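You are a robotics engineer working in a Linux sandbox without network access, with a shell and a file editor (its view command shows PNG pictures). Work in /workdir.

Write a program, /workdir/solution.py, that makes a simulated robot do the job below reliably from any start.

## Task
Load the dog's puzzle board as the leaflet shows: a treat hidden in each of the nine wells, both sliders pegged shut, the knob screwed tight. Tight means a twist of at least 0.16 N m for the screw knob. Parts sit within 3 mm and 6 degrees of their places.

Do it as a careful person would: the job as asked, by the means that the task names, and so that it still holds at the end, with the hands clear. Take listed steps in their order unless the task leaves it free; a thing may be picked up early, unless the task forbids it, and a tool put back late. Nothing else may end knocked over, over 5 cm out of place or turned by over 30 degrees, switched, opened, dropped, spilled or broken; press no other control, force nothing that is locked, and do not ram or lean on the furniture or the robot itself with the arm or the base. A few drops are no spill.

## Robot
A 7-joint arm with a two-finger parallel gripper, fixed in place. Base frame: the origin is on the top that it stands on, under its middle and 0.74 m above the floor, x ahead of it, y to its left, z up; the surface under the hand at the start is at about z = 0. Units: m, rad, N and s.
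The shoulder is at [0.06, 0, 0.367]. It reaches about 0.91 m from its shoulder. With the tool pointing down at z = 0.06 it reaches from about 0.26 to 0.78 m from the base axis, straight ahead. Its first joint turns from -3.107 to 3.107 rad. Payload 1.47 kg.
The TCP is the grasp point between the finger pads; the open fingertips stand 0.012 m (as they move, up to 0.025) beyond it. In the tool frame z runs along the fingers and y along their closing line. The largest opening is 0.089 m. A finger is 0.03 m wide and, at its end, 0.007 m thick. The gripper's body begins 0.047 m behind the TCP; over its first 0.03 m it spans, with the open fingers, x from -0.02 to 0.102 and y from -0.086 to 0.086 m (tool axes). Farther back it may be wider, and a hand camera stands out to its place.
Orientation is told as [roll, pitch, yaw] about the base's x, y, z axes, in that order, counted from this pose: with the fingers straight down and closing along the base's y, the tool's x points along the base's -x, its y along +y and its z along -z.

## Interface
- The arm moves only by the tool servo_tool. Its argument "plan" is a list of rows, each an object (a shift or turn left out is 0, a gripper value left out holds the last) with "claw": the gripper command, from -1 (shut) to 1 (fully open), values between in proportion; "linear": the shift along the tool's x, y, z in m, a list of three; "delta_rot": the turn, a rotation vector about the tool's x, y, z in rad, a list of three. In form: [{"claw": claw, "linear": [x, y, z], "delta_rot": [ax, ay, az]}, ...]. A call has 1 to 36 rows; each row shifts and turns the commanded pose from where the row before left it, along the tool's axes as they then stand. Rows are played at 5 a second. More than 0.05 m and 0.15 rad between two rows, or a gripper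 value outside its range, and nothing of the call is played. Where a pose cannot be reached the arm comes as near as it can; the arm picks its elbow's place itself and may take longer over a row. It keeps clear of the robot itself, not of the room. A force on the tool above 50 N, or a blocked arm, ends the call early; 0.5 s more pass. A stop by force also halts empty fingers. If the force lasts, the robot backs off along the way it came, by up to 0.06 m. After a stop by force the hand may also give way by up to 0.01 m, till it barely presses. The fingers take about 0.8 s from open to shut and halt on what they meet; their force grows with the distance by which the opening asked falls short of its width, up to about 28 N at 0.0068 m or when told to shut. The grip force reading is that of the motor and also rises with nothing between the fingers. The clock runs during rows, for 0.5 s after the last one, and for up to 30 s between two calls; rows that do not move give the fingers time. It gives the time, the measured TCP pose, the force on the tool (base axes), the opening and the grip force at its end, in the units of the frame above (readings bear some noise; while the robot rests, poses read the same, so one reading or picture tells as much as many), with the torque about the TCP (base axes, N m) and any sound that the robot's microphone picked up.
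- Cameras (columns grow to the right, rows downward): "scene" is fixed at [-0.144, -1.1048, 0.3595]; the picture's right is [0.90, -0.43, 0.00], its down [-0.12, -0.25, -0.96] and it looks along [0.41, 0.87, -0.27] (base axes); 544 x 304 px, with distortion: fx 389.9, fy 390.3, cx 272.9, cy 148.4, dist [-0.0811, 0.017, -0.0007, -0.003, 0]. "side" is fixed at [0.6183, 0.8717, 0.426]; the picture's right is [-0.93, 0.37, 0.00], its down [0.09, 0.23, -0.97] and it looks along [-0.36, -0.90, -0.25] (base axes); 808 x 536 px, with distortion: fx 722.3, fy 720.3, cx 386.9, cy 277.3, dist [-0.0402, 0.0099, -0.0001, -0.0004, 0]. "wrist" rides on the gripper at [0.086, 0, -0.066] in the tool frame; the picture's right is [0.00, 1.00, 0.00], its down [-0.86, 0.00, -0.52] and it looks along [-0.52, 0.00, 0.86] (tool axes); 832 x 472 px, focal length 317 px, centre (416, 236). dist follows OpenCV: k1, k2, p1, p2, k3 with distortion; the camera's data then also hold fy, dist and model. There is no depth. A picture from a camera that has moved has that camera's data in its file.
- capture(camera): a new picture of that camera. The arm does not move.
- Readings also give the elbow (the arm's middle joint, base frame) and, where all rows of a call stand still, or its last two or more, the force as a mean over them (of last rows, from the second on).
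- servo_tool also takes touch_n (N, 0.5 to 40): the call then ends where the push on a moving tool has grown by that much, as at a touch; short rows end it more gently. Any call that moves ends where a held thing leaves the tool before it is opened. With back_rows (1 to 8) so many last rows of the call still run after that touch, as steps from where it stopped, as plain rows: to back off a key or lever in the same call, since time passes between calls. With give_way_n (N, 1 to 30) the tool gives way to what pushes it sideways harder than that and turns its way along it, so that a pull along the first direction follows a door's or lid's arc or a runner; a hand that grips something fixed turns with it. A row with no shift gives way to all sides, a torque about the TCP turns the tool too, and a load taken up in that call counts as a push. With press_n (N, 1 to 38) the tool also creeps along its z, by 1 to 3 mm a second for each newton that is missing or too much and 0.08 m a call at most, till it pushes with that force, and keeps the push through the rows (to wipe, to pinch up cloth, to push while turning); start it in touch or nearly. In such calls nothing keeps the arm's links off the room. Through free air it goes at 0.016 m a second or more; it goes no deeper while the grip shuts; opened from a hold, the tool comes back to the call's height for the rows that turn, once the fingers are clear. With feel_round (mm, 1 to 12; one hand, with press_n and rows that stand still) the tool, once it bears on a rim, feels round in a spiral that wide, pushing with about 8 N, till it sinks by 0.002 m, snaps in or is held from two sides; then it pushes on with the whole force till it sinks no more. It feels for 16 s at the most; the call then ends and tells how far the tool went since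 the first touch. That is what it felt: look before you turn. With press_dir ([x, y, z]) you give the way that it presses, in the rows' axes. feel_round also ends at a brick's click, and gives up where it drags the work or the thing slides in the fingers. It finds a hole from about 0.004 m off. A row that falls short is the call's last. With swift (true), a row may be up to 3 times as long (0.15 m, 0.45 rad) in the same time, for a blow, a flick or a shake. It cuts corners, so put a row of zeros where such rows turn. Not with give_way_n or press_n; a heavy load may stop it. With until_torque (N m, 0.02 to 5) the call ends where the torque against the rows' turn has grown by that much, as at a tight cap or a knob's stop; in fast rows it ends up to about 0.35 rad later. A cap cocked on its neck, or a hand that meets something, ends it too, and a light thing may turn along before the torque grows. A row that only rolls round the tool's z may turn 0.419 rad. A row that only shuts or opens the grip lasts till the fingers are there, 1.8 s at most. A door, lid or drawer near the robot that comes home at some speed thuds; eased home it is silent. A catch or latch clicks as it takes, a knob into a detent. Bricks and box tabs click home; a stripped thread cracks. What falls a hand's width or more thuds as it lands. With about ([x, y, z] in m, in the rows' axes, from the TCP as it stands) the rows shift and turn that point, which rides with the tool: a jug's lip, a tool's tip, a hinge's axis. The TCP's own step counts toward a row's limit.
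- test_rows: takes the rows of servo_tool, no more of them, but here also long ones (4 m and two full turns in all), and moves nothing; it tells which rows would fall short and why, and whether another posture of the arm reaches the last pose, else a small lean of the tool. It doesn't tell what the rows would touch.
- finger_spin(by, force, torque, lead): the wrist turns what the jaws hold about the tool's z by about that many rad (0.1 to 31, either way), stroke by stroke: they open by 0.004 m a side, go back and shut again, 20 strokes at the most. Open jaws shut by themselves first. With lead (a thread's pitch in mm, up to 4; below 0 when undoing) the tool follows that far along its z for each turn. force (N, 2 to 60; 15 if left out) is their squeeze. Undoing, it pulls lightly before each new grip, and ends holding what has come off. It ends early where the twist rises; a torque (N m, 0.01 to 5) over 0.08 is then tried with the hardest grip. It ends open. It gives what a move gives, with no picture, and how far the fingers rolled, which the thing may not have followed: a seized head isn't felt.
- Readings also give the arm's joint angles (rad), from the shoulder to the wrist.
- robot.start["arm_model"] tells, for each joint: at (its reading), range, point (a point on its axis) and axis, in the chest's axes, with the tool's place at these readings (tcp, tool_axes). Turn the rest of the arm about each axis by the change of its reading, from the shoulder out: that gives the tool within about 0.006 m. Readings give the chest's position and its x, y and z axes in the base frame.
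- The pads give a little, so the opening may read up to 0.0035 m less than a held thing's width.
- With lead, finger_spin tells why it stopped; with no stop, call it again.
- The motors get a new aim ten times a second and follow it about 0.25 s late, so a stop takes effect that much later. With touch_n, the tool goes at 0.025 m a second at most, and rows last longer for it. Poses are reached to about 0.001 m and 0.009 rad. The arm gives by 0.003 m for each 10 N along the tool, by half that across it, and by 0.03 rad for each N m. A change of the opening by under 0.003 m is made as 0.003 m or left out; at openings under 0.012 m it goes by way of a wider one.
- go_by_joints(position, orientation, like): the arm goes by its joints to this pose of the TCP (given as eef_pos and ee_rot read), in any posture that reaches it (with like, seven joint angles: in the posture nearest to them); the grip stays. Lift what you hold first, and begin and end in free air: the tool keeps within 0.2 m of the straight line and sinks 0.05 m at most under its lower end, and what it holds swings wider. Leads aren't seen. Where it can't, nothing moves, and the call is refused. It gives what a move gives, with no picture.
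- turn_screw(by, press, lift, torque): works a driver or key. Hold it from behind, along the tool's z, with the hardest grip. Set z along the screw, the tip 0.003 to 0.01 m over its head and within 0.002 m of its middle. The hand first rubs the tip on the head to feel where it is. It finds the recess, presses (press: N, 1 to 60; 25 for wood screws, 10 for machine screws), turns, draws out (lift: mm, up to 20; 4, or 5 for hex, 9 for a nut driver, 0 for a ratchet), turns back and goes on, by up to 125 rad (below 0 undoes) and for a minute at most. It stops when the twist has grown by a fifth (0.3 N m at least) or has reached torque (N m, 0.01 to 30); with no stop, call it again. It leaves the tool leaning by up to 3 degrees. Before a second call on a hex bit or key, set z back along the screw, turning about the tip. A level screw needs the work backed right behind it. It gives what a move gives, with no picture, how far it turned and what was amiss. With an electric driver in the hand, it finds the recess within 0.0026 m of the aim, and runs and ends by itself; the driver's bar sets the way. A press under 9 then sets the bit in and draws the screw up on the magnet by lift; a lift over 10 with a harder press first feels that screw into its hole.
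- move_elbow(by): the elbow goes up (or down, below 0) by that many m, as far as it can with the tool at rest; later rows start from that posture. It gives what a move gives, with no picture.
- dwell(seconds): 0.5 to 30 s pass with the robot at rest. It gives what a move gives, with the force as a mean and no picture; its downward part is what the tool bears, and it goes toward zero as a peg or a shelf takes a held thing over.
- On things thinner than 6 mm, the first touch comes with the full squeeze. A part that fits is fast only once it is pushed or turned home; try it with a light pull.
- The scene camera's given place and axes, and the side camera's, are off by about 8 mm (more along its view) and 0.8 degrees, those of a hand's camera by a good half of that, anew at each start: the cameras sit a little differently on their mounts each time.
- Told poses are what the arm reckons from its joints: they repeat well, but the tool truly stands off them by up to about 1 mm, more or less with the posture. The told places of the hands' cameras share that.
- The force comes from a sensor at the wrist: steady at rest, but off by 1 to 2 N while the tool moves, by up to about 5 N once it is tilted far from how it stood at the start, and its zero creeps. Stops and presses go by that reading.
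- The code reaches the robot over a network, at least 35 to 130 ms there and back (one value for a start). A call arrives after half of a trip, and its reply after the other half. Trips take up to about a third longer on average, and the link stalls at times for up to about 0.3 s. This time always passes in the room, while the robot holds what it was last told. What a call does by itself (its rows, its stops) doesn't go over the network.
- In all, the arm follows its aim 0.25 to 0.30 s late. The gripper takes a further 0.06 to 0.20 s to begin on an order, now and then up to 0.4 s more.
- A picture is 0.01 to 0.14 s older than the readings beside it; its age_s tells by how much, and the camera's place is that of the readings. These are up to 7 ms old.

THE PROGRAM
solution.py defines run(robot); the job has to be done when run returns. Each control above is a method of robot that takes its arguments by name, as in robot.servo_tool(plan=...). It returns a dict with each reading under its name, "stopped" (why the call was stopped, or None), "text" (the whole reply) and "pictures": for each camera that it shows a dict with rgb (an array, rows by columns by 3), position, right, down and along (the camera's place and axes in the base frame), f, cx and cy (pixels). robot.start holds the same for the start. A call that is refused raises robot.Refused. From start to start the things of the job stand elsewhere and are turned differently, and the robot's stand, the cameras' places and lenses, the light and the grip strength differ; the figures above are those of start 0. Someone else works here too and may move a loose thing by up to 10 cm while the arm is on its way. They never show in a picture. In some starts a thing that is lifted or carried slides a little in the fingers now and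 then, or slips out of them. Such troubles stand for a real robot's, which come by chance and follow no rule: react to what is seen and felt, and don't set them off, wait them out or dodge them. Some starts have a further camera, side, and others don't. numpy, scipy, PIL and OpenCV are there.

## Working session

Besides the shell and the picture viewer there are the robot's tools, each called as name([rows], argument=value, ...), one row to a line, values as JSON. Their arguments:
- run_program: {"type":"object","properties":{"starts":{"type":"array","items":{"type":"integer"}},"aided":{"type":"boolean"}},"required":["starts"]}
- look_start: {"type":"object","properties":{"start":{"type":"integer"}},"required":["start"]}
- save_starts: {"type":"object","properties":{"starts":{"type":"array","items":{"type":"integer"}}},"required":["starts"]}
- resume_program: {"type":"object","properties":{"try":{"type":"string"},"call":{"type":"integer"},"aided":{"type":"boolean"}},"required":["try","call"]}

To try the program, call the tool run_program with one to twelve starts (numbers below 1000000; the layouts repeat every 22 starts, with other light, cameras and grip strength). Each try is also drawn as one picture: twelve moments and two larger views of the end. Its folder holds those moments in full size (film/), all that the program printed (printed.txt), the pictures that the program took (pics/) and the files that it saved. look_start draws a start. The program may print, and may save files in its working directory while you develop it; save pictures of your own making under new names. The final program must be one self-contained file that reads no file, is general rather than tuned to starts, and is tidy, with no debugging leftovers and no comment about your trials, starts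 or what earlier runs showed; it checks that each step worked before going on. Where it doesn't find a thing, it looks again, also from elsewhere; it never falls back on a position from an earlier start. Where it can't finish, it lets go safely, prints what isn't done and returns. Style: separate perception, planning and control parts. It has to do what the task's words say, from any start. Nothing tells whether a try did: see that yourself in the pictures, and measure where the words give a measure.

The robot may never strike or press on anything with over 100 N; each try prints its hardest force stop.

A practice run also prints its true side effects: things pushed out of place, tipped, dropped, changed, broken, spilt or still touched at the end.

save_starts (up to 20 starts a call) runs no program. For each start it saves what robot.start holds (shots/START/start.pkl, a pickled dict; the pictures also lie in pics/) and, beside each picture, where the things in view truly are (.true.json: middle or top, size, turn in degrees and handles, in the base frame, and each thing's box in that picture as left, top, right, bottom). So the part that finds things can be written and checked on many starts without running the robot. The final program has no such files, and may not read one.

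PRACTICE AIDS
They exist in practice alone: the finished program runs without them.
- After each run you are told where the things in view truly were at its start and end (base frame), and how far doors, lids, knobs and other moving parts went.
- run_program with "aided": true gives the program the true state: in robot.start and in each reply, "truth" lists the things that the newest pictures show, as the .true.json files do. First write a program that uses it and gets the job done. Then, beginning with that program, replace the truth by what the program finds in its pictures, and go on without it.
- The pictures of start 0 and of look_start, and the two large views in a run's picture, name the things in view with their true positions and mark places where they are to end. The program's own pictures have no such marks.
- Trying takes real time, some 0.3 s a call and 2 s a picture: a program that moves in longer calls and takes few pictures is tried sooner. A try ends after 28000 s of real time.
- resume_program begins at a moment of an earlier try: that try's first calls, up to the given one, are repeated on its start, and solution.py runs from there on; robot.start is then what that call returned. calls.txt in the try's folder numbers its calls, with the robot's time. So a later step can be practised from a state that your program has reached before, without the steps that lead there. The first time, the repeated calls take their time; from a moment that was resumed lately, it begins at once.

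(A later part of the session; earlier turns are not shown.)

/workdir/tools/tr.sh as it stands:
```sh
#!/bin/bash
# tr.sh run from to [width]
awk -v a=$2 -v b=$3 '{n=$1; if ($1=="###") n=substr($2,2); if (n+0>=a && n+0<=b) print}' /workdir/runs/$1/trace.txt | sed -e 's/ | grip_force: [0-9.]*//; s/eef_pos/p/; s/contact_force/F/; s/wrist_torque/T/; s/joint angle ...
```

```bash
cd /workdir && grep -n "tighten" -A200 runs/034_start1045/log.txt | grep -v "held\|seat " | cut -c1-260 | head -40
```

```text
125:[340 p55] tighten
126-[343 p56]   aim [ 0.248 -0.172 -0.   ] -90.12 swivel 0.75 [-0.553, -0.141, -0.241, 3.016, -0.136, 0.264, -0.66]
127-[352 p56]   stroke [-0.334 -0.19  -0.019] [ 0.266  0.91  -0.519] 1.568 [ 4.7 -0.6 -1.8] [-0.05, -0.06, 0.0] [-0.325, 0.033, -0.393, 3.004, 0.098, 0.106, 0.756] None
128-[357 p56]   stroke [ 0.366  0.01  -0.019] [ 0.166  0.01  -0.319] 1.569 [0.8 0.4 0.2] [-0.04, 0.05, 0.01] [-0.33, 0.033, -0.389, 3.0, 0.112, 0.113, 0.742] None
129-[364 p56]   stroke [-0.234  0.21  -0.719] [ 0.166  0.71  -0.819] 1.569 [0.9 0.7 0.4] [-0.04, 0.01, 0.01] [-0.321, 0.035, -0.394, 3.0, 0.119, 0.11, 0.742] None
130-[369 p56]   stroke [ 0.366  0.01  -0.219] [ 0.166 -0.29  -0.519] 1.572 [0.6 0.6 0.1] [-0.05, 0.02, 0.03] [-0.314, 0.035, -0.403, 2.998, 0.117, 0.113, 0.742] None
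131-[376 p56]   stroke [-0.334  0.21   0.381] [0.366 0.71  0.181] 1.567 [1.2 4.2 1. ] [-0.03, -0.02, 0.02] [-0.318, 0.03, -0.405, 2.998, 0.086, 0.122, 0.763] None
132-[381 p56]   stroke [ 0.266  0.01  -0.219] [-0.034 -0.09  -0.519] 1.571 [0.  0.3 0.7] [-0.04, 0.01, 0.01] [-0.309, 0.033, -0.4, 3.002, 0.157, 0.105, 0.707] None
133-[388 p56]   stroke [-0.434  0.01   0.181] [ 0.066  0.31  -0.019] 0.831 [-2.2  1.3  4.4] [-0.07, 0.06, -0.04] [-0.365, 0.03, -0.36, 3.0, 0.091, 0.117, 0.021] stopped in row 18: the force on the tool changed b
134-[393 p56]   stroke [0.066 0.31  0.581] [0.266 0.21  0.181] 1.571 [1.4 5.1 3. ] [0.06, 0.03, -0.01] [-0.291, 0.03, -0.424, 2.998, 0.147, 0.12, 0.714] None
135-[398 p56]   stroke [-0.234  0.51  -0.919] [ 0.066  0.51  -1.219] 1.574 [-0.2  0.5  0.7] [-0.01, 0.0, 0.01] [-0.236, 0.04, -0.469, 2.997, 0.147, 0.112, 0.726] None
136-[403 p56]   stroke [-0.534  0.21   0.481] [0.166 0.81  0.181] 1.573 [2.  4.3 0.1] [-0.02, -0.06, 0.02] [-0.269, 0.03, -0.445, 3.0, 0.143, 0.117, 0.721] None
137-[410 p56]   stroke [-0.334  0.01   0.181] [ 0.066  0.21  -0.119] 1.566 [0.9 0.1 0.1] [0.01, 0.0, 0.0] [-0.257, 0.033, -0.454, 3.002, 0.14, 0.112, 0.717] None
138-[416 p56]   stroke [-0.334  0.21  -0.119] [-0.034  0.61  -0.519] 1.568 [0.8 0.7 0.3] [-0.03, 0.0, 0.0] [-0.257, 0.033, -0.454, 3.002, 0.136, 0.11, 0.723] None
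139-[423 p56]   stroke [0.366 0.31  0.581] [0.066 0.01  0.281] 1.576 [-0.7  0.2  2.5] [-0.02, 0.03, 0.0] [-0.279, 0.028, -0.442, 3.002, 0.11, 0.115, 0.745] None
140-[429 p56]   stroke [-0.334  0.31  -0.019] [-0.734  0.81  -0.419] 1.571 [0.3 3.  2.3] [-0.01, 0.07, 0.03] [-0.264, 0.033, -0.443, 3.004, 0.162, 0.108, 0.7] None
141-[434 p56]   stroke [0.266 0.41  0.281] [-0.134 -0.49  -0.219] 1.107 [-0.3  1.1  2.9] [-0.06, 0.02, -0.04] [-0.302, 0.031, -0.421, 3.0, 0.106, 0.113, 0.281] stopped in row 23: the force on the tool changed b
142-[439 p56]   stroke [0.266 0.51  0.381] [-0.034 -0.29   0.481] 0.957 [-0.7  0.3  1.9] [-0.01, 0.01, -0.04] [-0.314, 0.028, -0.408, 3.0, 0.117, 0.115, 0.119] stopped in row 20: the force on the tool changed b
143-[441 p56] Setback: the knob didn't get tight.
144:[442 p56] tighten
145-[446 p57]   aim [ 0.247 -0.172 -0.   ] -90.3 swivel 0.75 [-0.606, -0.136, -0.178, 3.012, -0.098, 0.267, -0.684]
146-[453 p57]   stroke [ 0.402 -0.027  0.189] [ 0.602  0.273 -0.111] 1.576 [0.  0.4 0.6] [-0.05, 0.04, 0.02] [-0.41, 0.028, -0.319, 3.002, 0.077, 0.115, 0.775] None
147-[460 p57]   stroke [0.502 0.073 0.289] [ 0.402 -0.027 -0.111] 1.571 [0.3 0.4 1.1] [-0.03, 0.01, -0.01] [-0.398, 0.028, -0.326, 3.005, 0.113, 0.105, 0.738] None
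148-[467 p57]   stroke [-0.498 -0.027 -0.411] [ 0.502  0.873 -0.611] 1.569 [3.9 2.  0. ] [-0.05, -0.03, 0.01] [-0.365, 0.033, -0.346, 3.002, 0.159, 0.112, 0.703] None
149-[472 p57]   stroke [-0.398  0.173  0.089] [ 0.102  0.673 -0.111] 1.569 [-0.2  0.2  0.6] [-0.03, 0.07, 0.02] [-0.347, 0.028, -0.374, 3.007, 0.106, 0.106, 0.745] None
150-[478 p57]   stroke [-0.098  0.273 -0.311] [ 0.202  0.573 -0.711] 1.574 [-0.4  0.7  2.2] [-0.03, 0.03, 0.0] [-0.312, 0.033, -0.41, 3.009, 0.082, 0.099, 0.768] None
151-[485 p57]   stroke [-0.598 -0.027 -0.411] [ 0.102  0.773 -0.411] 1.574 [-1.3  4.6  6.5] [0.05, 0.12, 0.0] [-0.318, 0.031, -0.394, 3.004, 0.138, 0.112, 0.721] None
152-[492 p57]   stroke [-0.198 -0.227 -0.311] [-0.198 -0.027 -0.711] 1.572 [-2.   0.5  4.9] [-0.06, 0.1, 0.01] [-0.295, 0.035, -0.403, 3.004, 0.209, 0.103, 0.668] None
153-[498 p57]   stroke [ 0.002  0.273 -0.411] [ 0.102  0.173 -0.811] 1.568 [-0.5  0.7  3. ] [0.01, 0.06, 0.05] [-0.276, 0.033, -0.443, 3.005, 0.106, 0.105, 0.75] None
154-[503 p57]   stroke [ 0.102  0.073 -0.011] [ 0.502 -0.027 -0.111] 0.359 [0.2 1.4 2.6] [-0.04, 0.01, -0.23] [-0.4, 0.028, -0.335, 3.002, 0.063, 0.117, -0.433] stopped in row 8: the torque grew by the amount as
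155-[510 p57]   stroke [ 0.402  0.073 -0.111] [ 0.402 -0.027 -0.111] 0.012 [ 0.2 -0.2 -0.1] [0.0, 0.02, -0.01] [-0.431, 0.03, -0.297, 3.002, 0.093, 0.112, -0.803] stopped in row 4: the torque grew by the amount as
157-[513 p58] fill ('block', -0.045)
158-[517 p59]   take [ 0.284 -0.5    0.   ] off 0.6 0 swivel/lean 1.04 -0.3 [-0.852, 0.766, -0.244, 1.703, -0.093, 0.867, -0.88]
159-[520 p59]   gripped 0.0608 20.6 [-0.353  0.305  0.002]
161-[524 p60]   aim [ 0.247 -0.172 -0.   ] -90.29 swivel 0.78 [-0.569, -0.115, -0.124, 3.039, -0.436, 0.504, -0.265]
162-[528 p60]   down [-0.227 -0.041  6.387] True [ 0.4  0.6 -0.6]
163-[529 p60]   down [-0.027 -0.241  0.687] False [-0.5  0.5  4.3]
165-[532 p61] fill ('block', 0.045)
166-[535 p62]   take [ 0.287 -0.391 -0.   ] off 0.6 0 swivel/lean -0.5 -0.15 [-0.766, 0.508, -0.298, 2.157, 0.356, 0.654, 0.208]
167-[538 p62]   gripped 0.0348 20.7 [0.554 0.024 0.298]
```

```bash
cd /workdir && tools/tr.sh 034_start1032 417 460 420
```

```text
417 capture {'camera': 'wrist'} -> pic 67 None
### [417 p67]   aim [ 0.247  0.069 -0.   ] -88.99 swivel 0.71 [1.159,-0.635,-1.269,3.108,-1.23,0.648,0.042]
418 {'plan': 1,'claw': -0.02} -> p: [0.242,0.0696,0.1071] | r: [0.002,-0.003,-2.074] | F: [0.1,0.2,-0.2] | T: [-0.02,0.02,-0.02] | o: 0.0437 | J: [1.159,-0.635,-1.271,3.108,-1.232,0.648,0.042]
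419 {'plan': 2} -> p: [0.2424,0.0687,0.0988] | r: [0.002,-0.003,-2.074] | F: [0.1,0.3,-0.2] | T: [-0.03,0.03,-0.02] | o: 0.0437 | J: [1.218,-0.555,-1.337,3.098,-1.274,0.569,0.073]
420 {'plan': 8,'touch_n': 6} -> p: [0.2421,0.0693,0.0794] | r: [0.004,0.005,-2.075] | F: [0.1,0.0,-0.2] | T: [0.0,0.02,-0.02] | o: 0.0437 | J: [1.478,-0.34,-1.595,3.063,-1.388,0.342,0.188]
421 go_by_joints {'position': [0.24270127553288437,0.06872702587491869,0.07981005357235023],'orientation': [-0.000459085442563012,0.0010281875531905627,-2.076700056421778],'like': [1.478,-0.34,-1.595,3.063,-1.388,0.342,0.188]} -> p: [0.2428,0.0688,0.0796] | r: [0.004,0.005,-2.075] | F: [0.1,0.2,-0.4] | T: [-0.03,0.02,-0.02] | o: 0.0437 | J: [1.473,-0.311,-1.583,3.065,-1.358,0.314,0.169]
422 {'plan': 1} -> p: [0.2419,0.0692,0.0804] | r: [-0.007,-0.002,-2.075] | F: [0.1,0.2,-0.4] | T: [-0.03,0.02,-0.03] | o: 0.0437 | J: [1.456,-0.335,-1.56,3.065,-1.323,0.346,0.141]
423 {'plan': 1,'claw': -1.0} -> p: [0.2431,0.0687,0.0806] | r: [-0.004,-0.002,-2.075] | F: [2.0,-1.9,1.1] | T: [-0.05,-0.01,-0.05] | o: 0.0293 | J: [1.456,-0.333,-1.559,3.063,-1.325,0.346,0.143]
424 {'plan': 30,'touch_n': 15,'until_torque': 0.22} -> p: [0.2431,0.0687,0.0806] | r: [-0.004,-0.003,-2.117] | F: [1.1,-0.5,-0.2] | T: [-0.07,0.01,-0.01] | o: 0.0293 | J: [1.456,-0.325,-1.552,3.065,-1.312,0.339,0.18] | stopped in row 2: touch
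### [424 p67]   stroke [ 1.003 -0.209  0.733] [ 1.003 -0.209  0.733] 0.042 [ 1.1 -0.5 -0.2] [-0.07,0.01,-0.01] [1.456,-0.325,-1.552,3.065,-1.312,0.339,0.18] stopped in row 2: the force on the tool changed by
425 {'plan': 1,'claw': -0.02} -> p: [0.2421,0.0693,0.0804] | r: [-0.003,-0.004,-2.128] | F: [0.2,0.1,-0.2] | T: [-0.01,0.04,-0.02] | o: 0.0432 | J: [1.454,-0.321,-1.548,3.067,-1.312,0.335,0.192]
426 go_by_joints {'position': [0.24270127553288437,0.06872702587491869,0.07981005357235023],'orientation': [-0.000459085442563012,0.0010281875531905627,-2.076700056421778],'like': [1.478,-0.34,-1.595,3.063,-1.388,0.342,0.188]} -> p: [0.2428,0.0685,0.0797] | r: [-0.004,0.005,-2.077] | F: [0.0,0.2,-0.3] | T: [-0.03,0.0,-0.02] | o: 0.0432 | J: [1.477,-0.309,-1.585,3.063,-1.337,0.312,0.15]
427 {'plan': 1} -> p: [0.2421,0.0692,0.0795] | r: [0.005,-0.005,-2.077] | F: [0.0,0.0,-0.3] | T: [-0.01,0.01,-0.02] | o: 0.0432 | J: [1.478,-0.302,-1.566,3.065,-1.335,0.318,0.173]
428 {'plan': 1,'claw': -1.0} -> p: [0.2427,0.0687,0.0801] | r: [0.007,-0.005,-2.079] | F: [2.4,-1.2,-0.3] | T: [-0.06,-0.04,-0.02] | o: 0.0293 | J: [1.463,-0.307,-1.55,3.065,-1.335,0.325,0.171]
429 {'plan': 30,'touch_n': 15,'until_torque': 0.22} -> p: [0.2425,0.0694,0.0797] | r: [0.002,0.0,2.637] | F: [2.3,3.3,-0.3] | T: [-0.07,0.08,0.0] | o: 0.0293 | J: [1.255,-0.138,-1.264,3.107,-1.044,0.154,1.539]
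### [429 p67]   stroke [ 0.603 -0.209  0.233] [ 0.403  0.491 -0.167] 1.567 [ 2.3  3.3 -0.3] [-0.07,0.08,0.0] [1.255,-0.138,-1.264,3.107,-1.044,0.154,1.539] None
430 {'plan': 1,'claw': -0.02} -> p: [0.2425,0.0694,0.0796] | r: [0.004,0.0,2.636] | F: [0.1,0.1,-0.2] | T: [-0.01,0.01,-0.02] | o: 0.0432 | J: [1.258,-0.138,-1.264,3.107,-1.04,0.155,1.539]
431 go_by_joints {'position': [0.24270127553288437,0.06872702587491869,0.07981005357235023],'orientation': [-0.000459085442563012,0.0010281875531905627,-2.076700056421778],'like': [1.478,-0.34,-1.595,3.063,-1.388,0.342,0.188]} -> p: [0.2428,0.0686,0.0793] | r: [-0.002,0.003,-2.075] | F: [0.1,0.3,0.0] | T: [-0.04,0.01,-0.02] | o: 0.0432 | J: [1.477,-0.307,-1.583,3.063,-1.337,0.312,0.15]
432 {'plan': 1} -> p: [0.2421,0.0692,0.0805] | r: [-0.002,0.003,-2.077] | F: [0.1,0.2,-0.1] | T: [-0.04,0.02,-0.03] | o: 0.0432 | J: [1.452,-0.318,-1.557,3.068,-1.332,0.323,0.15]
433 {'plan': 1,'claw': -1.0} -> p: [0.2429,0.0687,0.0805] | r: [0.0,0.003,-2.079] | F: [2.0,-1.7,1.3] | T: [-0.05,-0.01,-0.05] | o: 0.0293 | J: [1.45,-0.318,-1.557,3.067,-1.332,0.323,0.152]
434 {'plan': 30,'touch_n': 15,'until_torque': 0.22} -> p: [0.2425,0.0691,0.0802] | r: [-0.005,0.003,2.639] | F: [2.7,2.6,-0.3] | T: [-0.04,0.01,0.01] | o: 0.0293 | J: [1.243,-0.14,-1.264,3.107,-1.077,0.148,1.555]
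### [434 p67]   stroke [ 0.803 -0.209  0.633] [0.403 0.191 0.333] 1.565 [ 2.7  2.6 -0.3] [-0.04,0.01,0.01] [1.243,-0.14,-1.264,3.107,-1.077,0.148,1.555] None
435 {'plan': 1,'claw': -0.02} -> p: [0.2415,0.0694,0.08] | r: [0.004,0.003,2.632] | F: [0.0,0.3,-0.2] | T: [-0.04,0.0,-0.02] | o: 0.0432 | J: [1.248,-0.141,-1.258,3.107,-1.066,0.161,1.564]
436 go_by_joints {'position': [0.24270127553288437,0.06872702587491869,0.07981005357235023],'orientation': [-0.000459085442563012,0.0010281875531905627,-2.076700056421778],'like': [1.478,-0.34,-1.595,3.063,-1.388,0.342,0.188]} -> p: [0.2428,0.0689,0.0798] | r: [0.002,0.002,-2.07] | F: [0.2,0.3,-0.2] | T: [-0.05,0.04,-0.02] | o: 0.0432 | J: [1.468,-0.307,-1.567,3.065,-1.337,0.314,0.154]
437 {'plan': 1} -> p: [0.2418,0.0689,0.0797] | r: [0.0,0.002,-2.084] | F: [0.2,0.4,-0.2] | T: [-0.05,0.03,-0.02] | o: 0.0432 | J: [1.463,-0.305,-1.562,3.068,-1.335,0.312,0.166]
438 {'plan': 1,'claw': -1.0} -> p: [0.2426,0.0688,0.0801] | r: [0.003,0.001,-2.084] | F: [2.0,-1.7,1.2] | T: [-0.06,-0.01,-0.04] | o: 0.0293 | J: [1.463,-0.304,-1.562,3.067,-1.337,0.312,0.168]
439 {'plan': 30,'touch_n': 15,'until_torque': 0.22} -> p: [0.2425,0.0692,0.0798] | r: [-0.002,0.0,2.63] | F: [2.8,3.3,-0.2] | T: [0.06,-0.06,-0.01] | o: 0.0288 | J: [1.251,-0.133,-1.264,3.108,-1.04,0.145,1.536]
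### [439 p67]   stroke [ 0.503 -0.109  0.233] [ 0.403  0.291 -0.067] 1.569 [ 2.8  3.3 -0.2] [0.06,-0.06,-0.01] [1.251,-0.133,-1.264,3.108,-1.04,0.145,1.536] None
440 {'plan': 1,'claw': -0.02} -> p: [0.2421,0.0685,0.0797] | r: [-0.002,-0.002,2.63] | F: [0.2,0.3,-0.2] | T: [-0.04,0.03,-0.02] | o: 0.0432 | J: [1.244,-0.136,-1.262,3.11,-1.049,0.147,1.539]
441 go_by_joints {'position': [0.24270127553288437,0.06872702587491869,0.07981005357235023],'orientation': [-0.000459085442563012,0.0010281875531905627,-2.076700056421778],'like': [1.478,-0.34,-1.595,3.063,-1.388,0.342,0.188]} -> p: [0.243,0.0689,0.08] | r: [-0.002,0.003,-2.073] | F: [0.1,0.3,-0.2] | T: [-0.05,0.02,-0.02] | o: 0.0432 | J: [1.464,-0.309,-1.569,3.065,-1.332,0.314,0.148]
442 {'plan': 1} -> p: [0.2412,0.0687,0.0799] | r: [-0.002,0.004,-2.076] | F: [0.1,0.3,-0.2] | T: [-0.05,0.02,-0.02] | o: 0.0432 | J: [1.454,-0.309,-1.56,3.07,-1.337,0.314,0.154]
443 {'plan': 1} -> p: [0.243,0.0687,0.0799] | r: [0.003,-0.001,-2.084] | F: [0.2,0.3,-0.2] | T: [-0.05,0.03,-0.02] | o: 0.0432 | J: [1.468,-0.302,-1.56,3.065,-1.328,0.314,0.166]
444 {'plan': 1} -> p: [0.2415,0.0694,0.0798] | r: [0.002,0.0,-2.074] | F: [0.2,0.3,-0.2] | T: [-0.04,0.04,-0.02] | o: 0.0432 | J: [1.463,-0.302,-1.557,3.068,-1.335,0.312,0.162]
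445 {'plan': 1,'claw': -1.0} -> p: [0.2425,0.0687,0.08] | r: [0.005,0.0,-2.077] | F: [2.3,-1.5,0.4] | T: [-0.06,0.0,-0.04] | o: 0.0288 | J: [1.464,-0.3,-1.557,3.067,-1.335,0.312,0.162]
446 {'plan': 30,'touch_n': 15,'until_torque': 0.22} -> p: [0.2426,0.0687,0.0799] | r: [0.003,-0.004,-2.258] | F: [0.8,-0.3,0.4] | T: [-0.08,0.01,-0.03] | o: 0.0288 | J: [1.456,-0.271,-1.536,3.07,-1.29,0.286,0.318] | stopped in row 5: touch
### [446 p67]   stroke [ 0.403 -0.209  0.133] [ 0.503 -0.209  0.033] 0.181 [ 0.8 -0.3  0.4] [-0.08,0.01,-0.03] [1.456,-0.271,-1.536,3.07,-1.29,0.286,0.318] stopped in row 5: the force on the tool changed by
447 {'plan': 1,'claw': -0.02} -> p: [0.2425,0.0687,0.0798] | r: [0.001,-0.004,-2.258] | F: [0.1,0.5,-0.3] | T: [-0.08,0.03,-0.02] | o: 0.0432 | J: [1.457,-0.269,-1.536,3.07,-1.29,0.284,0.318]
448 go_by_joints {'position': [0.24270127553288437,0.06872702587491869,0.07981005357235023],'orientation': [-0.000459085442563012,0.0010281875531905627,-2.076700056421778],'like': [1.478,-0.34,-1.595,3.063,-1.388,0.342,0.188]} -> p: [0.2425,0.0685,0.0798] | r: [0.003,0.005,-2.074] | F: [0.1,0.4,-0.2] | T: [-0.07,0.02,-0.02] | o: 0.0432 | J: [1.466,-0.304,-1.573,3.067,-1.351,0.307,0.162]
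449 {'plan': 1} -> p: [0.2421,0.0692,0.0796] | r: [-0.005,-0.003,-2.082] | F: [0.1,0.3,-0.1] | T: [-0.05,0.03,-0.03] | o: 0.0432 | J: [1.473,-0.316,-1.569,3.063,-1.318,0.328,0.15]
450 {'plan': 1,'claw': -1.0} -> p: [0.2429,0.069,0.0799] | r: [-0.003,-0.003,-2.084] | F: [2.0,-1.3,1.4] | T: [-0.11,0.0,-0.04] | o: 0.0295 | J: [1.473,-0.316,-1.569,3.063,-1.318,0.328,0.152]
451 {'plan': 30,'touch_n': 15,'until_torque': 0.22} -> p: [0.2428,0.0692,0.0797] | r: [0.0,-0.005,2.632] | F: [2.0,-3.1,-0.2] | T: [0.12,-0.07,0.01] | o: 0.0295 | J: [1.265,-0.138,-1.276,3.107,-1.019,0.152,1.515]
### [451 p67]   stroke [0.803 0.091 0.033] [ 0.703  0.291 -0.167] 1.567 [ 2.  -3.1 -0.2] [0.12,-0.07,0.01] [1.265,-0.138,-1.276,3.107,-1.019,0.152,1.515] None
452 {'plan': 1,'claw': -0.02} -> p: [0.2428,0.0692,0.0796] | r: [-0.002,-0.005,2.632] | F: [0.3,0.4,-0.1] | T: [-0.07,0.05,-0.02] | o: 0.0437 | J: [1.264,-0.136,-1.276,3.108,-1.019,0.148,1.517]
453 go_by_joints {'position': [0.24270127553288437,0.06872702587491869,0.07981005357235023],'orientation': [-0.000459085442563012,0.0010281875531905627,-2.076700056421778],'like': [1.478,-0.34,-1.595,3.063,-1.388,0.342,0.188]} -> p: [0.243,0.069,0.0801] | r: [0.0,0.005,-2.073] | F: [0.2,0.3,-0.4] | T: [-0.05,0.04,-0.02] | o: 0.0437 | J: [1.463,-0.312,-1.569,3.065,-1.337,0.316,0.152]
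454 {'plan': 1} -> p: [0.2418,0.0685,0.0801] | r: [-0.002,-0.003,-2.075] | F: [0.3,0.4,-0.3] | T: [-0.06,0.05,-0.02] | o: 0.0437 | J: [1.459,-0.316,-1.557,3.067,-1.326,0.328,0.152]
455 {'plan': 1} -> p: [0.2425,0.0694,0.0799] | r: [-0.002,-0.003,-2.086] | F: [0.3,0.3,-0.2] | T: [-0.04,0.04,-0.02] | o: 0.0437 | J: [1.47,-0.312,-1.56,3.065,-1.321,0.325,0.162]
456 {'plan': 1} -> p: [0.2416,0.0687,0.08] | r: [0.0,0.005,-2.076] | F: [0.3,0.5,-0.1] | T: [-0.08,0.04,-0.02] | o: 0.0437 | J: [1.454,-0.309,-1.566,3.07,-1.342,0.312,0.155]
457 {'plan': 1,'claw': -1.0} -> p: [0.2424,0.0681,0.0802] | r: [0.002,0.005,-2.077] | F: [2.2,-1.0,0.6] | T: [-0.07,0.02,-0.05] | o: 0.0295 | J: [1.454,-0.309,-1.566,3.068,-1.344,0.312,0.155]
458 {'plan': 30,'touch_n': 15,'until_torque': 0.22} -> p: [0.2424,0.0682,0.0802] | r: [0.004,0.004,-2.086] | F: [1.2,-0.4,-0.2] | T: [-0.06,0.01,-0.03] | o: 0.0295 | J: [1.454,-0.302,-1.56,3.068,-1.342,0.307,0.168] | stopped in row 2: touch
### [458 p67]   stroke [ 0.303 -0.809  0.333] [ 0.303 -0.709  0.333] 0.009 [ 1.2 -0.4 -0.2] [-0.06,0.01,-0.03] [1.454,-0.302,-1.56,3.068,-1.342,0.307,0.168] stopped in row 2: the force on the tool changed by
459 {'plan': 1,'claw': -0.02} -> p: [0.2423,0.0681,0.0801] | r: [0.002,0.004,-2.086] | F: [0.1,0.4,-0.2] | T: [-0.06,0.02,-0.02] | o: 0.0437 | J: [1.456,-0.3,-1.562,3.068,-1.342,0.305,0.168]
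460 {'plan': 4} -> p: [0.2419,0.068,0.1249] | r: [0.004,0.005,-2.086] | F: [0.2,0.3,-0.4] | T: [-0.05,0.03,-0.03] | o: 0.0437 | J: [1.025,-0.764,-1.121,3.135,-1.119,0.761,-0.037]
### [460 p67] Setback: the knob didn't get tight.
```

```bash
cd /workdir && tools/tr.sh 034_start1045 383 390 600; tools/tr.sh 034_start1045 430 440 600; grep -n "def stroke" -A12 src/g_plan.py
```

```text
383 go_by_joints {'position': [0.24387973534042814,-0.17240927986351773,0.07985983570284132],'orientation': [0.00040253278889879063,0.00019194212596018723,3.1394942160033583],'like': [-0.485,0.028,-0.244,3.0,0.093,0.12,-0.82]} -> p: [0.2437,-0.1721,0.0799] | r: [0.002,0.0,3.138] | F: [0.2,0.1,0.5] | T: [-0.02,0.05,-0.01] | o: 0.0432 | J: [-0.454,0.028,-0.279,3.004,0.056,0.11,-0.784]
384 {'plan': 1} -> p: [0.2438,-0.173,0.0802] | r: [0.002,0.0,3.136] | F: [0.0,0.1,0.4] | T: [-0.02,0.01,-0.01] | o: 0.0432 | J: [-0.456,0.03,-0.279,3.0,0.059,0.11,-0.789]
385 {'plan': 1} -> p: [0.243,-0.1722,0.0802] | r: [-0.005,0.002,-3.138] | F: [-0.1,0.1,0.2] | T: [-0.03,0.01,0.0] | o: 0.0432 | J: [-0.463,0.026,-0.264,3.0,0.108,0.119,-0.838]
386 {'plan': 1} -> p: [0.2428,-0.173,0.0801] | r: [0.002,0.0,3.137] | F: [-0.1,0.1,0.2] | T: [-0.02,0.0,-0.01] | o: 0.0432 | J: [-0.457,0.028,-0.281,3.004,0.054,0.11,-0.785]
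387 {'plan': 1,'claw': -1.0} -> p: [0.243,-0.1726,0.0802] | r: [0.002,0.0,3.137] | F: [0.3,1.8,1.3] | T: [-0.03,0.01,-0.02] | o: 0.0288 | J: [-0.457,0.028,-0.278,3.004,0.058,0.11,-0.789]
388 {'plan': 30,'touch_n': 15,'until_torque': 0.22} -> p: [0.2435,-0.1723,0.08] | r: [0.0,-0.002,2.306] | F: [-2.2,1.3,4.4] | T: [-0.07,0.06,-0.04] | o: 0.0288 | J: [-0.365,0.03,-0.36,3.0,0.091,0.117,0.021] | stopped in row 18: touch
### [388 p56]   stroke [-0.434  0.01   0.181] [ 0.066  0.31  -0.019] 0.831 [-2.2  1.3  4.4] [-0.07,0.06,-0.04] [-0.365,0.03,-0.36,3.0,0.091,0.117,0.021] stopped in row 18: the force on the tool changed b
389 {'plan': 1,'claw': -0.02} -> p: [0.2435,-0.1723,0.0799] | r: [0.002,-0.003,2.307] | F: [0.1,0.3,0.3] | T: [-0.04,0.02,0.0] | o: 0.0432 | J: [-0.365,0.03,-0.361,3.0,0.086,0.117,0.024]
390 go_by_joints {'position': [0.24387973534042814,-0.17240927986351773,0.07985983570284132],'orientation': [0.00040253278889879063,0.00019194212596018723,3.1394942160033583],'like': [-0.485,0.028,-0.244,3.0,0.093,0.12,-0.82]} -> p: [0.2438,-0.172,0.0797] | r: [0.002,-0.004,3.142] | F: [-0.1,0.0,0.1] | T: [-0.01,0.01,-0.01] | o: 0.0432 | J: [-0.436,0.03,-0.295,3.002,0.052,0.113,-0.784]
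430 {'plan': 1,'claw': -0.02} -> p: [0.2426,-0.1728,0.0796] | r: [-0.004,-0.002,1.573] | F: [0.1,0.2,0.2] | T: [-0.04,0.05,-0.01] | o: 0.0436 | J: [-0.267,0.035,-0.443,3.002,0.168,0.11,0.693]
431 go_by_joints {'position': [0.24387973534042814,-0.17240927986351773,0.07985983570284132],'orientation': [0.00040253278889879063,0.00019194212596018723,3.1394942160033583],'like': [-0.485,0.028,-0.244,3.0,0.093,0.12,-0.82]} -> p: [0.2436,-0.1724,0.0802] | r: [-0.002,0.0,3.14] | F: [0.0,0.4,0.1] | T: [-0.05,0.03,-0.01] | o: 0.0436 | J: [-0.421,0.028,-0.309,3.0,0.077,0.117,-0.806]
432 {'plan': 1} -> p: [0.2438,-0.1724,0.0803] | r: [-0.002,0.0,3.14] | F: [-0.1,0.3,0.1] | T: [-0.05,0.01,-0.01] | o: 0.0436 | J: [-0.419,0.028,-0.309,3.0,0.079,0.117,-0.805]
433 {'plan': 1,'claw': -1.0} -> p: [0.2437,-0.1722,0.0803] | r: [-0.002,0.0,3.14] | F: [0.3,1.4,1.2] | T: [-0.02,0.03,-0.04] | o: 0.03 | J: [-0.421,0.028,-0.309,3.0,0.08,0.117,-0.806]
434 {'plan': 30,'touch_n': 15,'until_torque': 0.22} -> p: [0.2433,-0.1731,0.0798] | r: [0.0,0.0,2.033] | F: [-0.3,1.1,2.9] | T: [-0.06,0.02,-0.04] | o: 0.03 | J: [-0.302,0.031,-0.421,3.0,0.106,0.113,0.281] | stopped in row 23: touch
### [434 p56]   stroke [0.266 0.41  0.281] [-0.134 -0.49  -0.219] 1.107 [-0.3  1.1  2.9] [-0.06,0.02,-0.04] [-0.302,0.031,-0.421,3.0,0.106,0.113,0.281] stopped in row 23: the force on the tool changed b
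435 {'plan': 1,'claw': -0.02} -> p: [0.2433,-0.1731,0.0798] | r: [0.0,0.0,2.033] | F: [0.1,0.2,0.3] | T: [-0.04,0.03,-0.01] | o: 0.044 | J: [-0.302,0.031,-0.419,3.0,0.112,0.112,0.278]
436 go_by_joints {'position': [0.24387973534042814,-0.17240927986351773,0.07985983570284132],'orientation': [0.00040253278889879063,0.00019194212596018723,3.1394942160033583],'like': [-0.485,0.028,-0.244,3.0,0.093,0.12,-0.82]} -> p: [0.2438,-0.1726,0.0797] | r: [0.002,0.0,3.138] | F: [0.0,0.3,0.0] | T: [-0.05,0.01,-0.01] | o: 0.0436 | J: [-0.408,0.031,-0.318,3.002,0.084,0.11,-0.806]
437 {'plan': 1} -> p: [0.2438,-0.1725,0.0797] | r: [0.0,0.0,3.136] | F: [-0.1,0.2,0.0] | T: [-0.03,0.01,-0.01] | o: 0.0436 | J: [-0.408,0.031,-0.319,3.002,0.084,0.11,-0.805]
438 {'plan': 1,'claw': -1.0} -> p: [0.2437,-0.1721,0.0804] | r: [0.002,0.002,-3.141] | F: [-0.7,0.3,2.8] | T: [-0.03,0.02,-0.01] | o: 0.0296 | J: [-0.407,0.024,-0.325,3.004,0.068,0.113,-0.798]
439 {'plan': 30,'touch_n': 15,'until_torque': 0.22} -> p: [0.2434,-0.1729,0.0805] | r: [-0.002,0.0,2.185] | F: [-0.7,0.3,1.9] | T: [-0.01,0.01,-0.04] | o: 0.0296 | J: [-0.314,0.028,-0.408,3.0,0.117,0.115,0.119] | stopped in row 20: touch
### [439 p56]   stroke [0.266 0.51  0.381] [-0.034 -0.29   0.481] 0.957 [-0.7  0.3  1.9] [-0.01,0.01,-0.04] [-0.314,0.028,-0.408,3.0,0.117,0.115,0.119] stopped in row 20: the force on the tool changed b
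440 {'plan': 1,'claw': -0.02} -> p: [0.2434,-0.1728,0.0804] | r: [-0.002,0.0,2.189] | F: [-0.2,0.3,0.1] | T: [-0.04,-0.01,-0.01] | o: 0.0428 | J: [-0.314,0.03,-0.407,3.0,0.119,0.115,0.113]
205:def stroke(start, press):
206-    """Poses that turn the knob on by one stroke, following its thread down and pressing by that much more."""
207-    angles = np.linspace(0, STROKE_STEPS * HEADINGS[1], 31)[1:]
208-    depths = THREAD_PITCH * angles / (2 * np.pi) + press * np.minimum(1, angles / 0.2)
209-    return [start @ shift(z=depth) @ turn(z=angle) for angle, depth in zip(angles, depths)]
210-
211-
212-def probes(seat, radius):
213-    """Small shifts and turns of a part with which to feel for its opening, the likeliest first."""
214-    offsets = np.vstack([np.zeros((1, 3)), ring(radius, 0, 6)[[0, 3, 1, 4, 2, 5]]])
215-    return [flat_pose(*offset, yaw * seat.keyed) for offset, yaw in zip(offsets, itertools.cycle((0, 0.012, -0.012)))]
216-
217-
```

```bash
cd /workdir && cat src/f_scene.py && sed -n 130,300p src/g_plan.py
```

```text
# =============================================================================
# Perception: what is known about the table
# =============================================================================

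class Scene:
    def __init__(self):
        self.board = self.leaflet = self.wall = self.table = None
        self.loose = []
        self.filled = []
        self.last_seen = {}  # for each kind, where one of them went missing
        self.overviews = []

    def parts(self, kind):
        return [thing for thing in self.loose if thing.kind is kind]

    def forget(self, thing):
        self.loose.remove(thing)
        self.last_seen[thing.kind] = thing.pose[:3, 3]

    def ground(self, carved=False):
        """What a part may lie on: the table, the board and the parts in their seats."""
        if self.board is None:
            return [TABLE]
        found = [CarvedBoard(self.board) if carved and body is BOARD_SLAB else body.at(self.board) for body in BOARD_BODY]
        return [TABLE] + found + [body.at(self.board @ seat.home()) for seat in self.filled for body in seat.kind.bodies]

    def obstacles(self, but=None, carved=False):
        found = self.ground(carved) + [ROBOT_PLATE, ROBOT_FOOT, ROBOT_COLUMN]
        found += [] if self.leaflet is None else [LEAFLET_BODY.at(self.leaflet)]
        found += [] if self.wall is None else [self.wall]
        return found + [body.at(t.pose) for t in self.loose if t is not but for body in t.kind.bodies]

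    def map_room(self, views):
        self.overviews = views
        self.leaflet = find_leaflet(views, self.board)
        self.table, border = find_table(views)
        self.wall = find_wall(self.table, border, self.board)

    def table_points(self, spacing, inset):
        """A grid of points on the table, so far inside its edges."""
        grid = cuboid(np.arange(*WORK_AREA[0], spacing), np.arange(*WORK_AREA[1], spacing), (0.0,))
        return grid[polygon_distance(grid[:, :2], self.table) < -inset]

    def bare_points(self, room):
        """Points of the table with that much bare top round them."""
        points = self.table_points(0.03, room)
        discs = points[:, None] + np.vstack([ring(room, 0, 16), ring(room / 2, 0, 8)])
        bare = np.zeros(discs.shape[:2], bool)
        for view in self.overviews:
            pixels = view.project(discs)
            bare |= view.inside(pixels) & view.lookup(is_table(view), pixels)
        low = [o for o in self.obstacles() if o is not TABLE]
        return points[bare.all(1) & (np.min([o.distance(points + (0, 0, 0.01)) for o in low], axis=0) > room)]

    def fixtures(self, view):
        """The pixels that the robot and the leaflet cover."""
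        hulls = [body.corners() for body in (ROBOT_PLATE, ROBOT_FOOT, ROBOT_COLUMN)]
        if self.leaflet is not None:
            hulls.append(LEAFLET_BODY.at(self.leaflet).corners())
        return view.fingers | view.silhouette(hulls, 2)

    def covers(self, view, board, kinds=KINDS):
        """The pixels that the parts of these kinds on the board cover."""
        seats = [seat for seat in self.filled if seat.kind is not TREAT and seat.kind in kinds]
        return view.silhouette([hull for seat in seats for hull in seat.kind.at(board @ seat.home())], 4)

    def track_board(self, view, hidden):
        """The board as this view has it, or None; a shift of the board is taken over."""
        hidden = hidden | self.fixtures(view)
        if board_edges(view, self.board, 2, hidden).sought < 90 and is_wood(view).mean() < 0.08:
            return None
        board = find_board(view, self.board, lambda pose: hidden | self.covers(view, pose))
        if board is not None:
            self.board = levelled(board)
        return board

    def seated(self, view, board, seat):
        """The pose of the part that this view shows in a seat, or None."""
        if board is None:
            return None
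        if seat.kind is TREAT:
            return board @ seat.home() if holds_treat(view, board, seat, view.fingers) else None
        above = [s for s in self.filled if s.floor + s.kind.height > seat.floor + 0.013 and s.kind is not seat.kind]
        hulls = [hull for s in above for hull in s.kind.at(board @ s.home())]
        hulls += [rail.at(board).corners() for rail in RAILS if seat.slide]
        return find_in_seat(view, board, seat, view.fingers | view.silhouette(hulls, 2) & ~colour_of(view, seat.kind))

    def shows_filled(self, view, board, seat):
        """Whether this view shows a seat's part right in its place."""
        pose = self.seated(view, board, seat)
        if pose is None:
            return False
        error = inverse(board @ seat.home()) @ pose
        return norm(error[:2, 3]) < 0.0026 and (not seat.keyed or abs(yaw_of(error)) < 0.09)

    def shows_entered(self, view, board, seat):
        """The same, but a slider may be anywhere in its channel and the knob anywhere on its post."""
        if seat.slide:
            return self.seated(view, board, seat) is not None
        heights = (0.007, 0.0105, 0.0035, 0.0) if seat.kind is KNOB else (0.0,)
        return any(self.shows_filled(view, board, replace(seat, floor=seat.floor + height)) for height in heights)

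    def floor_finder(self, view):
        """A function that tells the height of what is under a part at a pixel: the board, the tray or the table."""
        table = is_table(view)

        def floor_at(pixel, kind):
            if BOARD_SLAB.at(self.board).distance(view.on_plane(pixel, BOARD_TOP + 0.005)) < 0.006:
                return BOARD_TOP
            around = view.project(view.on_plane(pixel, 0.01) + ring(0.022, 0.0))
            return TRAY_FLOOR if kind is TREAT and view.lookup(table, around).mean() < 0.5 else 0.0

        return floor_at

    def explained(self, view, kind, things):
        """The pixels that the fixtures, the filled wells, the seated parts of a kind and these things account for."""
        hulls = [hull for thing in things for hull in thing.kind.at(thing.pose)]
        hulls += [apply(self.board @ seat.home(), lathe((WELL_RADIUS, 0), (WELL_RADIUS, TREAT.height)))
                  for seat in self.filled if seat.kind is TREAT]
        return self.fixtures(view) | self.covers(view, self.board, [kind]) | view.silhouette(hulls, 3)

    def unexplained(self, view, kind, known):
        """The patches of a kind's colour over the table that none of the known things accounts for."""
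        found = patches(view, kind, self.explained(view, kind, known), self.floor_finder(view))
        return [(mask, place) for mask, place in found if polygon_distance(place[None, :2], self.table) < 0.02]

    def notice(self, view, hidden):
        """Brings the things that stand on the table up to date: adds, moves and forgets them."""
        hidden = hidden | self.fixtures(view)
        for thing in [thing for thing in self.loose if thing.stray]:
            shown, coloured = coverage(view, thing.kind, thing.pose, hidden)
            if shown > 0.7 and coloured < 0.2:
                self.forget(thing)
            elif shown > 0.3 and coloured > 0.55:
                thing.seen_in = view
            hidden = hidden | view.silhouette(thing.kind.at(thing.pose), 4)
        hidden = hidden | self.covers(view, self.board) | view.silhouette([BOARD_SLAB.at(self.board).corners()], 1)
        admit_glare(view, hidden)
        floor_at = self.floor_finder(view)
        for kind in KINDS:
            found = [pose for pose in find_parts(view, kind, hidden, floor_at) if self.plausible(view, kind, pose)]
            poses, taken = list(found), view.silhouette([hull for pose in found for hull in kind.at(pose)], 2)
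            for thing in [thing for thing in self.parts(kind) if not thing.stray]:
                distances = [gap(pose, thing.pose) for pose in poses]
                if min(distances, default=1) < 0.016:
                    pose = poses.pop(int(np.argmin(distances)))
                    change = wrap(yaw_of(pose) - yaw_of(thing.pose), kind.period) if kind.period else 0.0
                    thing.pose, thing.seen_in = flat_pose(*pose[:3, 3], yaw_of(thing.pose) + change), view
                    thing.sightings += 1
                elif is_gone(view, thing, hidden, taken) or any(gap(pose, thing.pose) < 0.016 for pose in found):
                    self.forget(thing)
            least_shown = 0.95 if kind is KNOB else 0.0
            self.loose += [Thing(kind, pose, view) for pose in poses if coverage(view, kind, pose, hidden)[0] > least_shown]
            hidden = hidden | view.silhouette([hull for t in self.parts(kind) for hull in kind.at(t.pose)], 2)

    def plausible(self, view, kind, pose):
        """Whether a find is on the table, near and not seen too flatly. The knob, dark as a shadow, needs table round it."""
        if polygon_distance(pose[None, :2, 3], self.table) > 0.02 or norm(pose[:3, 3] - view.eye) > min(0.7, 2.5 * view.eye[2]):
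            return False
        if kind is KNOB:
            around = view.project(apply(pose, ring(0.03, 0.0)))
            return (view.lookup(is_table(view) & ~view.fingers, around) & view.inside(around)).mean() > 0.4
        return pose[2, 3] < BOARD_TOP and (kind is not BLOCK or bone_shown(view, pose) > -0.7)

def even_shares(rows):
    return np.linspace(0, 1, max(1, int(np.ceil(rows))) + 1)[1:]


def gentle_shares(rows):
    """The share of a way that is done after each row, with half steps at the start and the stop."""
    shares = even_shares(rows)
    return shares if rows < 0.4 else np.r_[shares - shares[0] / 2, 1.0]


def straight(start, goal, step=0.04, spin=0.12, shares=gentle_shares):
    """Poses along a straight line, one for each row."""
    way, change = goal[:3, 3] - start[:3, 3], rotvec(inverse(start) @ goal)
    return [shift(*(way * s)) @ start @ turn(*(change * s)) for s in shares(max(norm(way) / step, norm(change) / spin))]


def sweep(start, goal, bow, timing, upright):
    """Poses from start to goal. bow 0 is a straight line, 1 an arc about the robot, more a wider one.

    timing is the stretch of the way in which the hand turns; upright has it point straight down in the middle of that.
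    """
    (r0, a0), (r1, a1) = polar(start[:3, 3]), polar(goal[:3, 3])
    first, last = (np.r_[swivel(p), hand_angles(p)[1:]] for p in (start, goal))

    def at(s):
        line = start[:3, 3] + (goal[:3, 3] - start[:3, 3]) * s
        arc = from_polar(r0 + (r1 - r0) * s + 0.3 * max(bow - 1, 0) * s * (1 - s), a0 + (a1 - a0) * s, line[2])
        position = arc if bow else line
        share = np.interp(s, timing, (0, 1))
        turned, lean, roll = first + (last - first) * share
        kept = np.interp(share, (0, 0.3, 0.7, 1), (1, 0, 0, 1)) if upright else 1
        return hand_pose(position, polar(position)[1] + turned, lean * kept, roll * kept)

    fine = np.linspace(0, 1, 21)
    probes = [at(s) for s in fine]
    steps = [inverse(a) @ b for a, b in zip(probes, probes[1:])]
    effort = np.r_[0, np.cumsum([max(norm(d[:3, 3]) / 0.042, norm(rotvec(d)) / 0.13, 1e-6) for d in steps])]
    return [at(s) for s in np.interp(gentle_shares(effort[-1]) * effort[-1], effort, fine)]


def routes(start, goal, balls, obstacles):
    """Clear ways between two tool poses as lists of row poses; roomy ones first, and of those the low and short."""
    ends = np.array([start, goal])
    room = clearances(ends, balls, obstacles).min(1) - 0.0015
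    easy = max(0.3, reach_strain(ends).max() + 0.1)
    low, high = sorted(ends[:, 2, 3])
    heights = [low, high] + [high + more for more in (0.02, 0.04, 0.07, 0.11, 0.17, 0.25) if high + more < 0.46]
    hang = max(end[2, 3] - (apply(end, balls[:, :3])[:, 2] - balls[:, 3]).min() for end in ends)
    heights.sort(key=lambda height: height - hang < OVER_PARTS)
    swivels_leaning = np.ptp(swivel(ends)) > 1.0 and np.abs(hand_angles(ends)[1]).max() > 0.42
    manners = list(itertools.product((True, False)[not swivels_leaning:], (0, 1, 2), ((0, 1), (0, 0.4), (0.6, 1))))

    def clear(poses, strain, margin):
        poses = np.array(poses)
        poses = np.concatenate([poses, (poses[1:] + poses[:-1]) / 2])
        gaps = clearances(poses, balls, obstacles).min(1)
        return reach_strain(poses).max() <= strain and (gaps > np.minimum(margin, room)).all()

    def lifted(pose, height, limits):
        rise = max(0, height - pose[2, 3])
        tops = (raised(pose, rise), pose @ shift(z=rise / pose[2, 2]))
        return next((top for top in tops if clear([pose] + straight(pose, top, 0.02), *limits)), None)

    for limits, height in itertools.product(((easy, 0.014), (1.0, 0.014), (1.0, 0.005)), heights):
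        a, b = (lifted(end, height, limits) for end in ends)
        if a is None or b is None:
            continue
        for upright, bow, timing in manners:
            way = (straight(start, a) if height > start[2, 3] else []) + sweep(a, b, bow, timing, upright)
            way += straight(b, goal) if height > goal[2, 3] else []
            if clear([start] + way, *limits):
                yield way


def stroke(start, press):
    """Poses that turn the knob on by one stroke, following its thread down and pressing by that much more."""
    angles = np.linspace(0, STROKE_STEPS * HEADINGS[1], 31)[1:]
    depths = THREAD_PITCH * angles / (2 * np.pi) + press * np.minimum(1, angles / 0.2)
    return [start @ shift(z=depth) @ turn(z=angle) for angle, depth in zip(angles, depths)]


def probes(seat, radius):
    """Small shifts and turns of a part with which to feel for its opening, the likeliest first."""
    offsets = np.vstack([np.zeros((1, 3)), ring(radius, 0, 6)[[0, 3, 1, 4, 2, 5]]])
    return [flat_pose(*offset, yaw * seat.keyed) for offset, yaw in zip(offsets, itertools.cycle((0, 0.012, -0.012)))]


# =============================================================================
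# Planning: the arm's posture
# =============================================================================

ELBOW_SWING = -0.1  # the third joint's angle at which the folded arm keeps best clear of itself
JOINT_MARGINS = np.array([0.2, 0.2, 0.2, 0.05, 0.2, 0.2, 0.2])
TOO_AWKWARD = 8.0  # about that of a joint at its limit or a link at an obstacle
LOOKAHEAD = 3  # rows


class Joints:
    """The arm's joints, from the robot's own model of them. A posture is a set of their angles."""

    def __init__(self, start):
        model, chest = start["arm_model"], np.array(start["chest position"])
        self.at, self.limits = np.array(model["at"]), np.array(model["range"]).T
        self.points, self.axes = model["point"] + chest, unit(np.array(model["axis"]))
        self.tool = shift(*(model["tcp"] + chest))
        self.tool[:3, :3] = Rotation.from_matrix(np.transpose(model["tool_axes"])).as_matrix()

    def forward(self, posture):
        """The tool's pose, and for each joint a point on its axis and that axis."""
        turns = Rotation.from_rotvec(self.axes * (posture - self.at)[:, None]).as_matrix()
        frames = np.tile(np.eye(4), (len(turns), 1, 1))
        frames[:, :3, :3], frames[:, :3, 3] = turns, self.points - np.einsum("jab,jb->ja", turns, self.points)
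        frames = np.array(list(itertools.accumulate(frames, np.matmul)))
        points, axes = (np.einsum("jab,jb->ja", frames[:, :3, :3], local) for local in (self.points, self.axes))
        return frames[-1] @ self.tool, points + frames[:, :3, 3], axes

    def miss(self, posture, goal):
        """The shift and turn that the tool lacks to a pose, and the Jacobian."""
        pose, points, axes = self.forward(posture)
        lack = np.r_[(goal - pose)[:3, 3], cv2.Rodrigues(goal[:3, :3] @ pose[:3, :3].T)[0][:, 0]]
        return lack, np.vstack([np.cross(axes, pose[:3, 3] - points).T, axes.T])

    def track(self, posture, poses):
        """The postures in which the servo gets to these poses: it moves the joints as little as it can."""
        for pose in poses:
            for _ in range(20):
                lack, jac = self.miss(posture, pose)
                step = jac.T @ np.linalg.solve(jac @ jac.T + 1e-5 * np.eye(6), lack)
                posture = posture + step * min(1, 0.06 / (np.abs(step).max() + 1e-9))
                if norm(step) < 0.01:
                    break
            yield posture

    def swing(self, posture, side):
        """Postures, step by step, in which the elbow swings to one side while the tool stays put."""
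        place, way = self.forward(posture)[0], side * np.eye(len(posture))[2]
        for _ in range(30):
            idle = np.linalg.svd(self.miss(posture, place)[1])[2][-1]
            way = idle * np.sign(idle @ way)
            posture = next(self.track(posture + 0.15 * way, [place]))
            yield posture

    def wander(self, first, last):
        """How far the fingers stray while the joints go evenly between two postures with the same tool pose."""
        lack = self.miss((first + last) / 2, self.forward(first)[0])[0]
        return norm(lack[:3]) + 0.08 * norm(lack[3:])

    def easiest(self, pose):
        """The posture for a tool pose that has the elbow up and the wrist unwound."""
        rough = np.array([polar(pose[:3, 3])[1], -0.3, 0.0, 2.2, 0.0, 1.0, -swivel(pose)])
        return list(self.track(rough, [pose] * 3))[-1]

    def between(self, first, last):
        """The tool's poses while the joints go evenly from one posture to another."""
        return [self.forward(posture)[0] for posture in np.linspace(first, last, 16)]

    def awkwardness(self, posture, obstacles):
        """0 with the elbow up; it grows toward the joints' limits, the robot's body, tall obstacles and a flipped wrist."""
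        _, points, axes = self.forward(posture)
        links = np.vstack([points[1:3].mean(0), points[2:4], points[4] - np.outer((0, 0.11, 0.23, 0.34), axes[4])])
        free = min((o.distance(links).min() for o in obstacles if is_tall(o)), default=1.0) - LINK_RADIUS
        room = np.r_[np.minimum(posture - self.limits[0], self.limits[1] - posture) / JOINT_MARGINS, free / 0.04]
        crossed = max(0, posture[2] - 0.3) * np.clip((posture[3] - 2.75) / 0.2, 0, 1)
        flipped = np.clip(max(abs(posture[4]) - 1.6, min(abs(posture[4]) - 1.0, -posture[5] - 0.2)) / 0.6, 0, 1)
        return (posture[2] - ELBOW_SWING) ** 2 + 6 * (np.maximum(0, 1 - room) ** 2).sum() + 40 * crossed ** 2 + 9 * flipped ** 2

    def best_swing(self, posture, ahead, obstacles):
        """The postures through which to swing the elbow so that it stands easiest here and at the poses ahead."""
        def worst(start):
            return max(self.awkwardness(p, obstacles) for p in [start, *self.track(start, ahead)])
```

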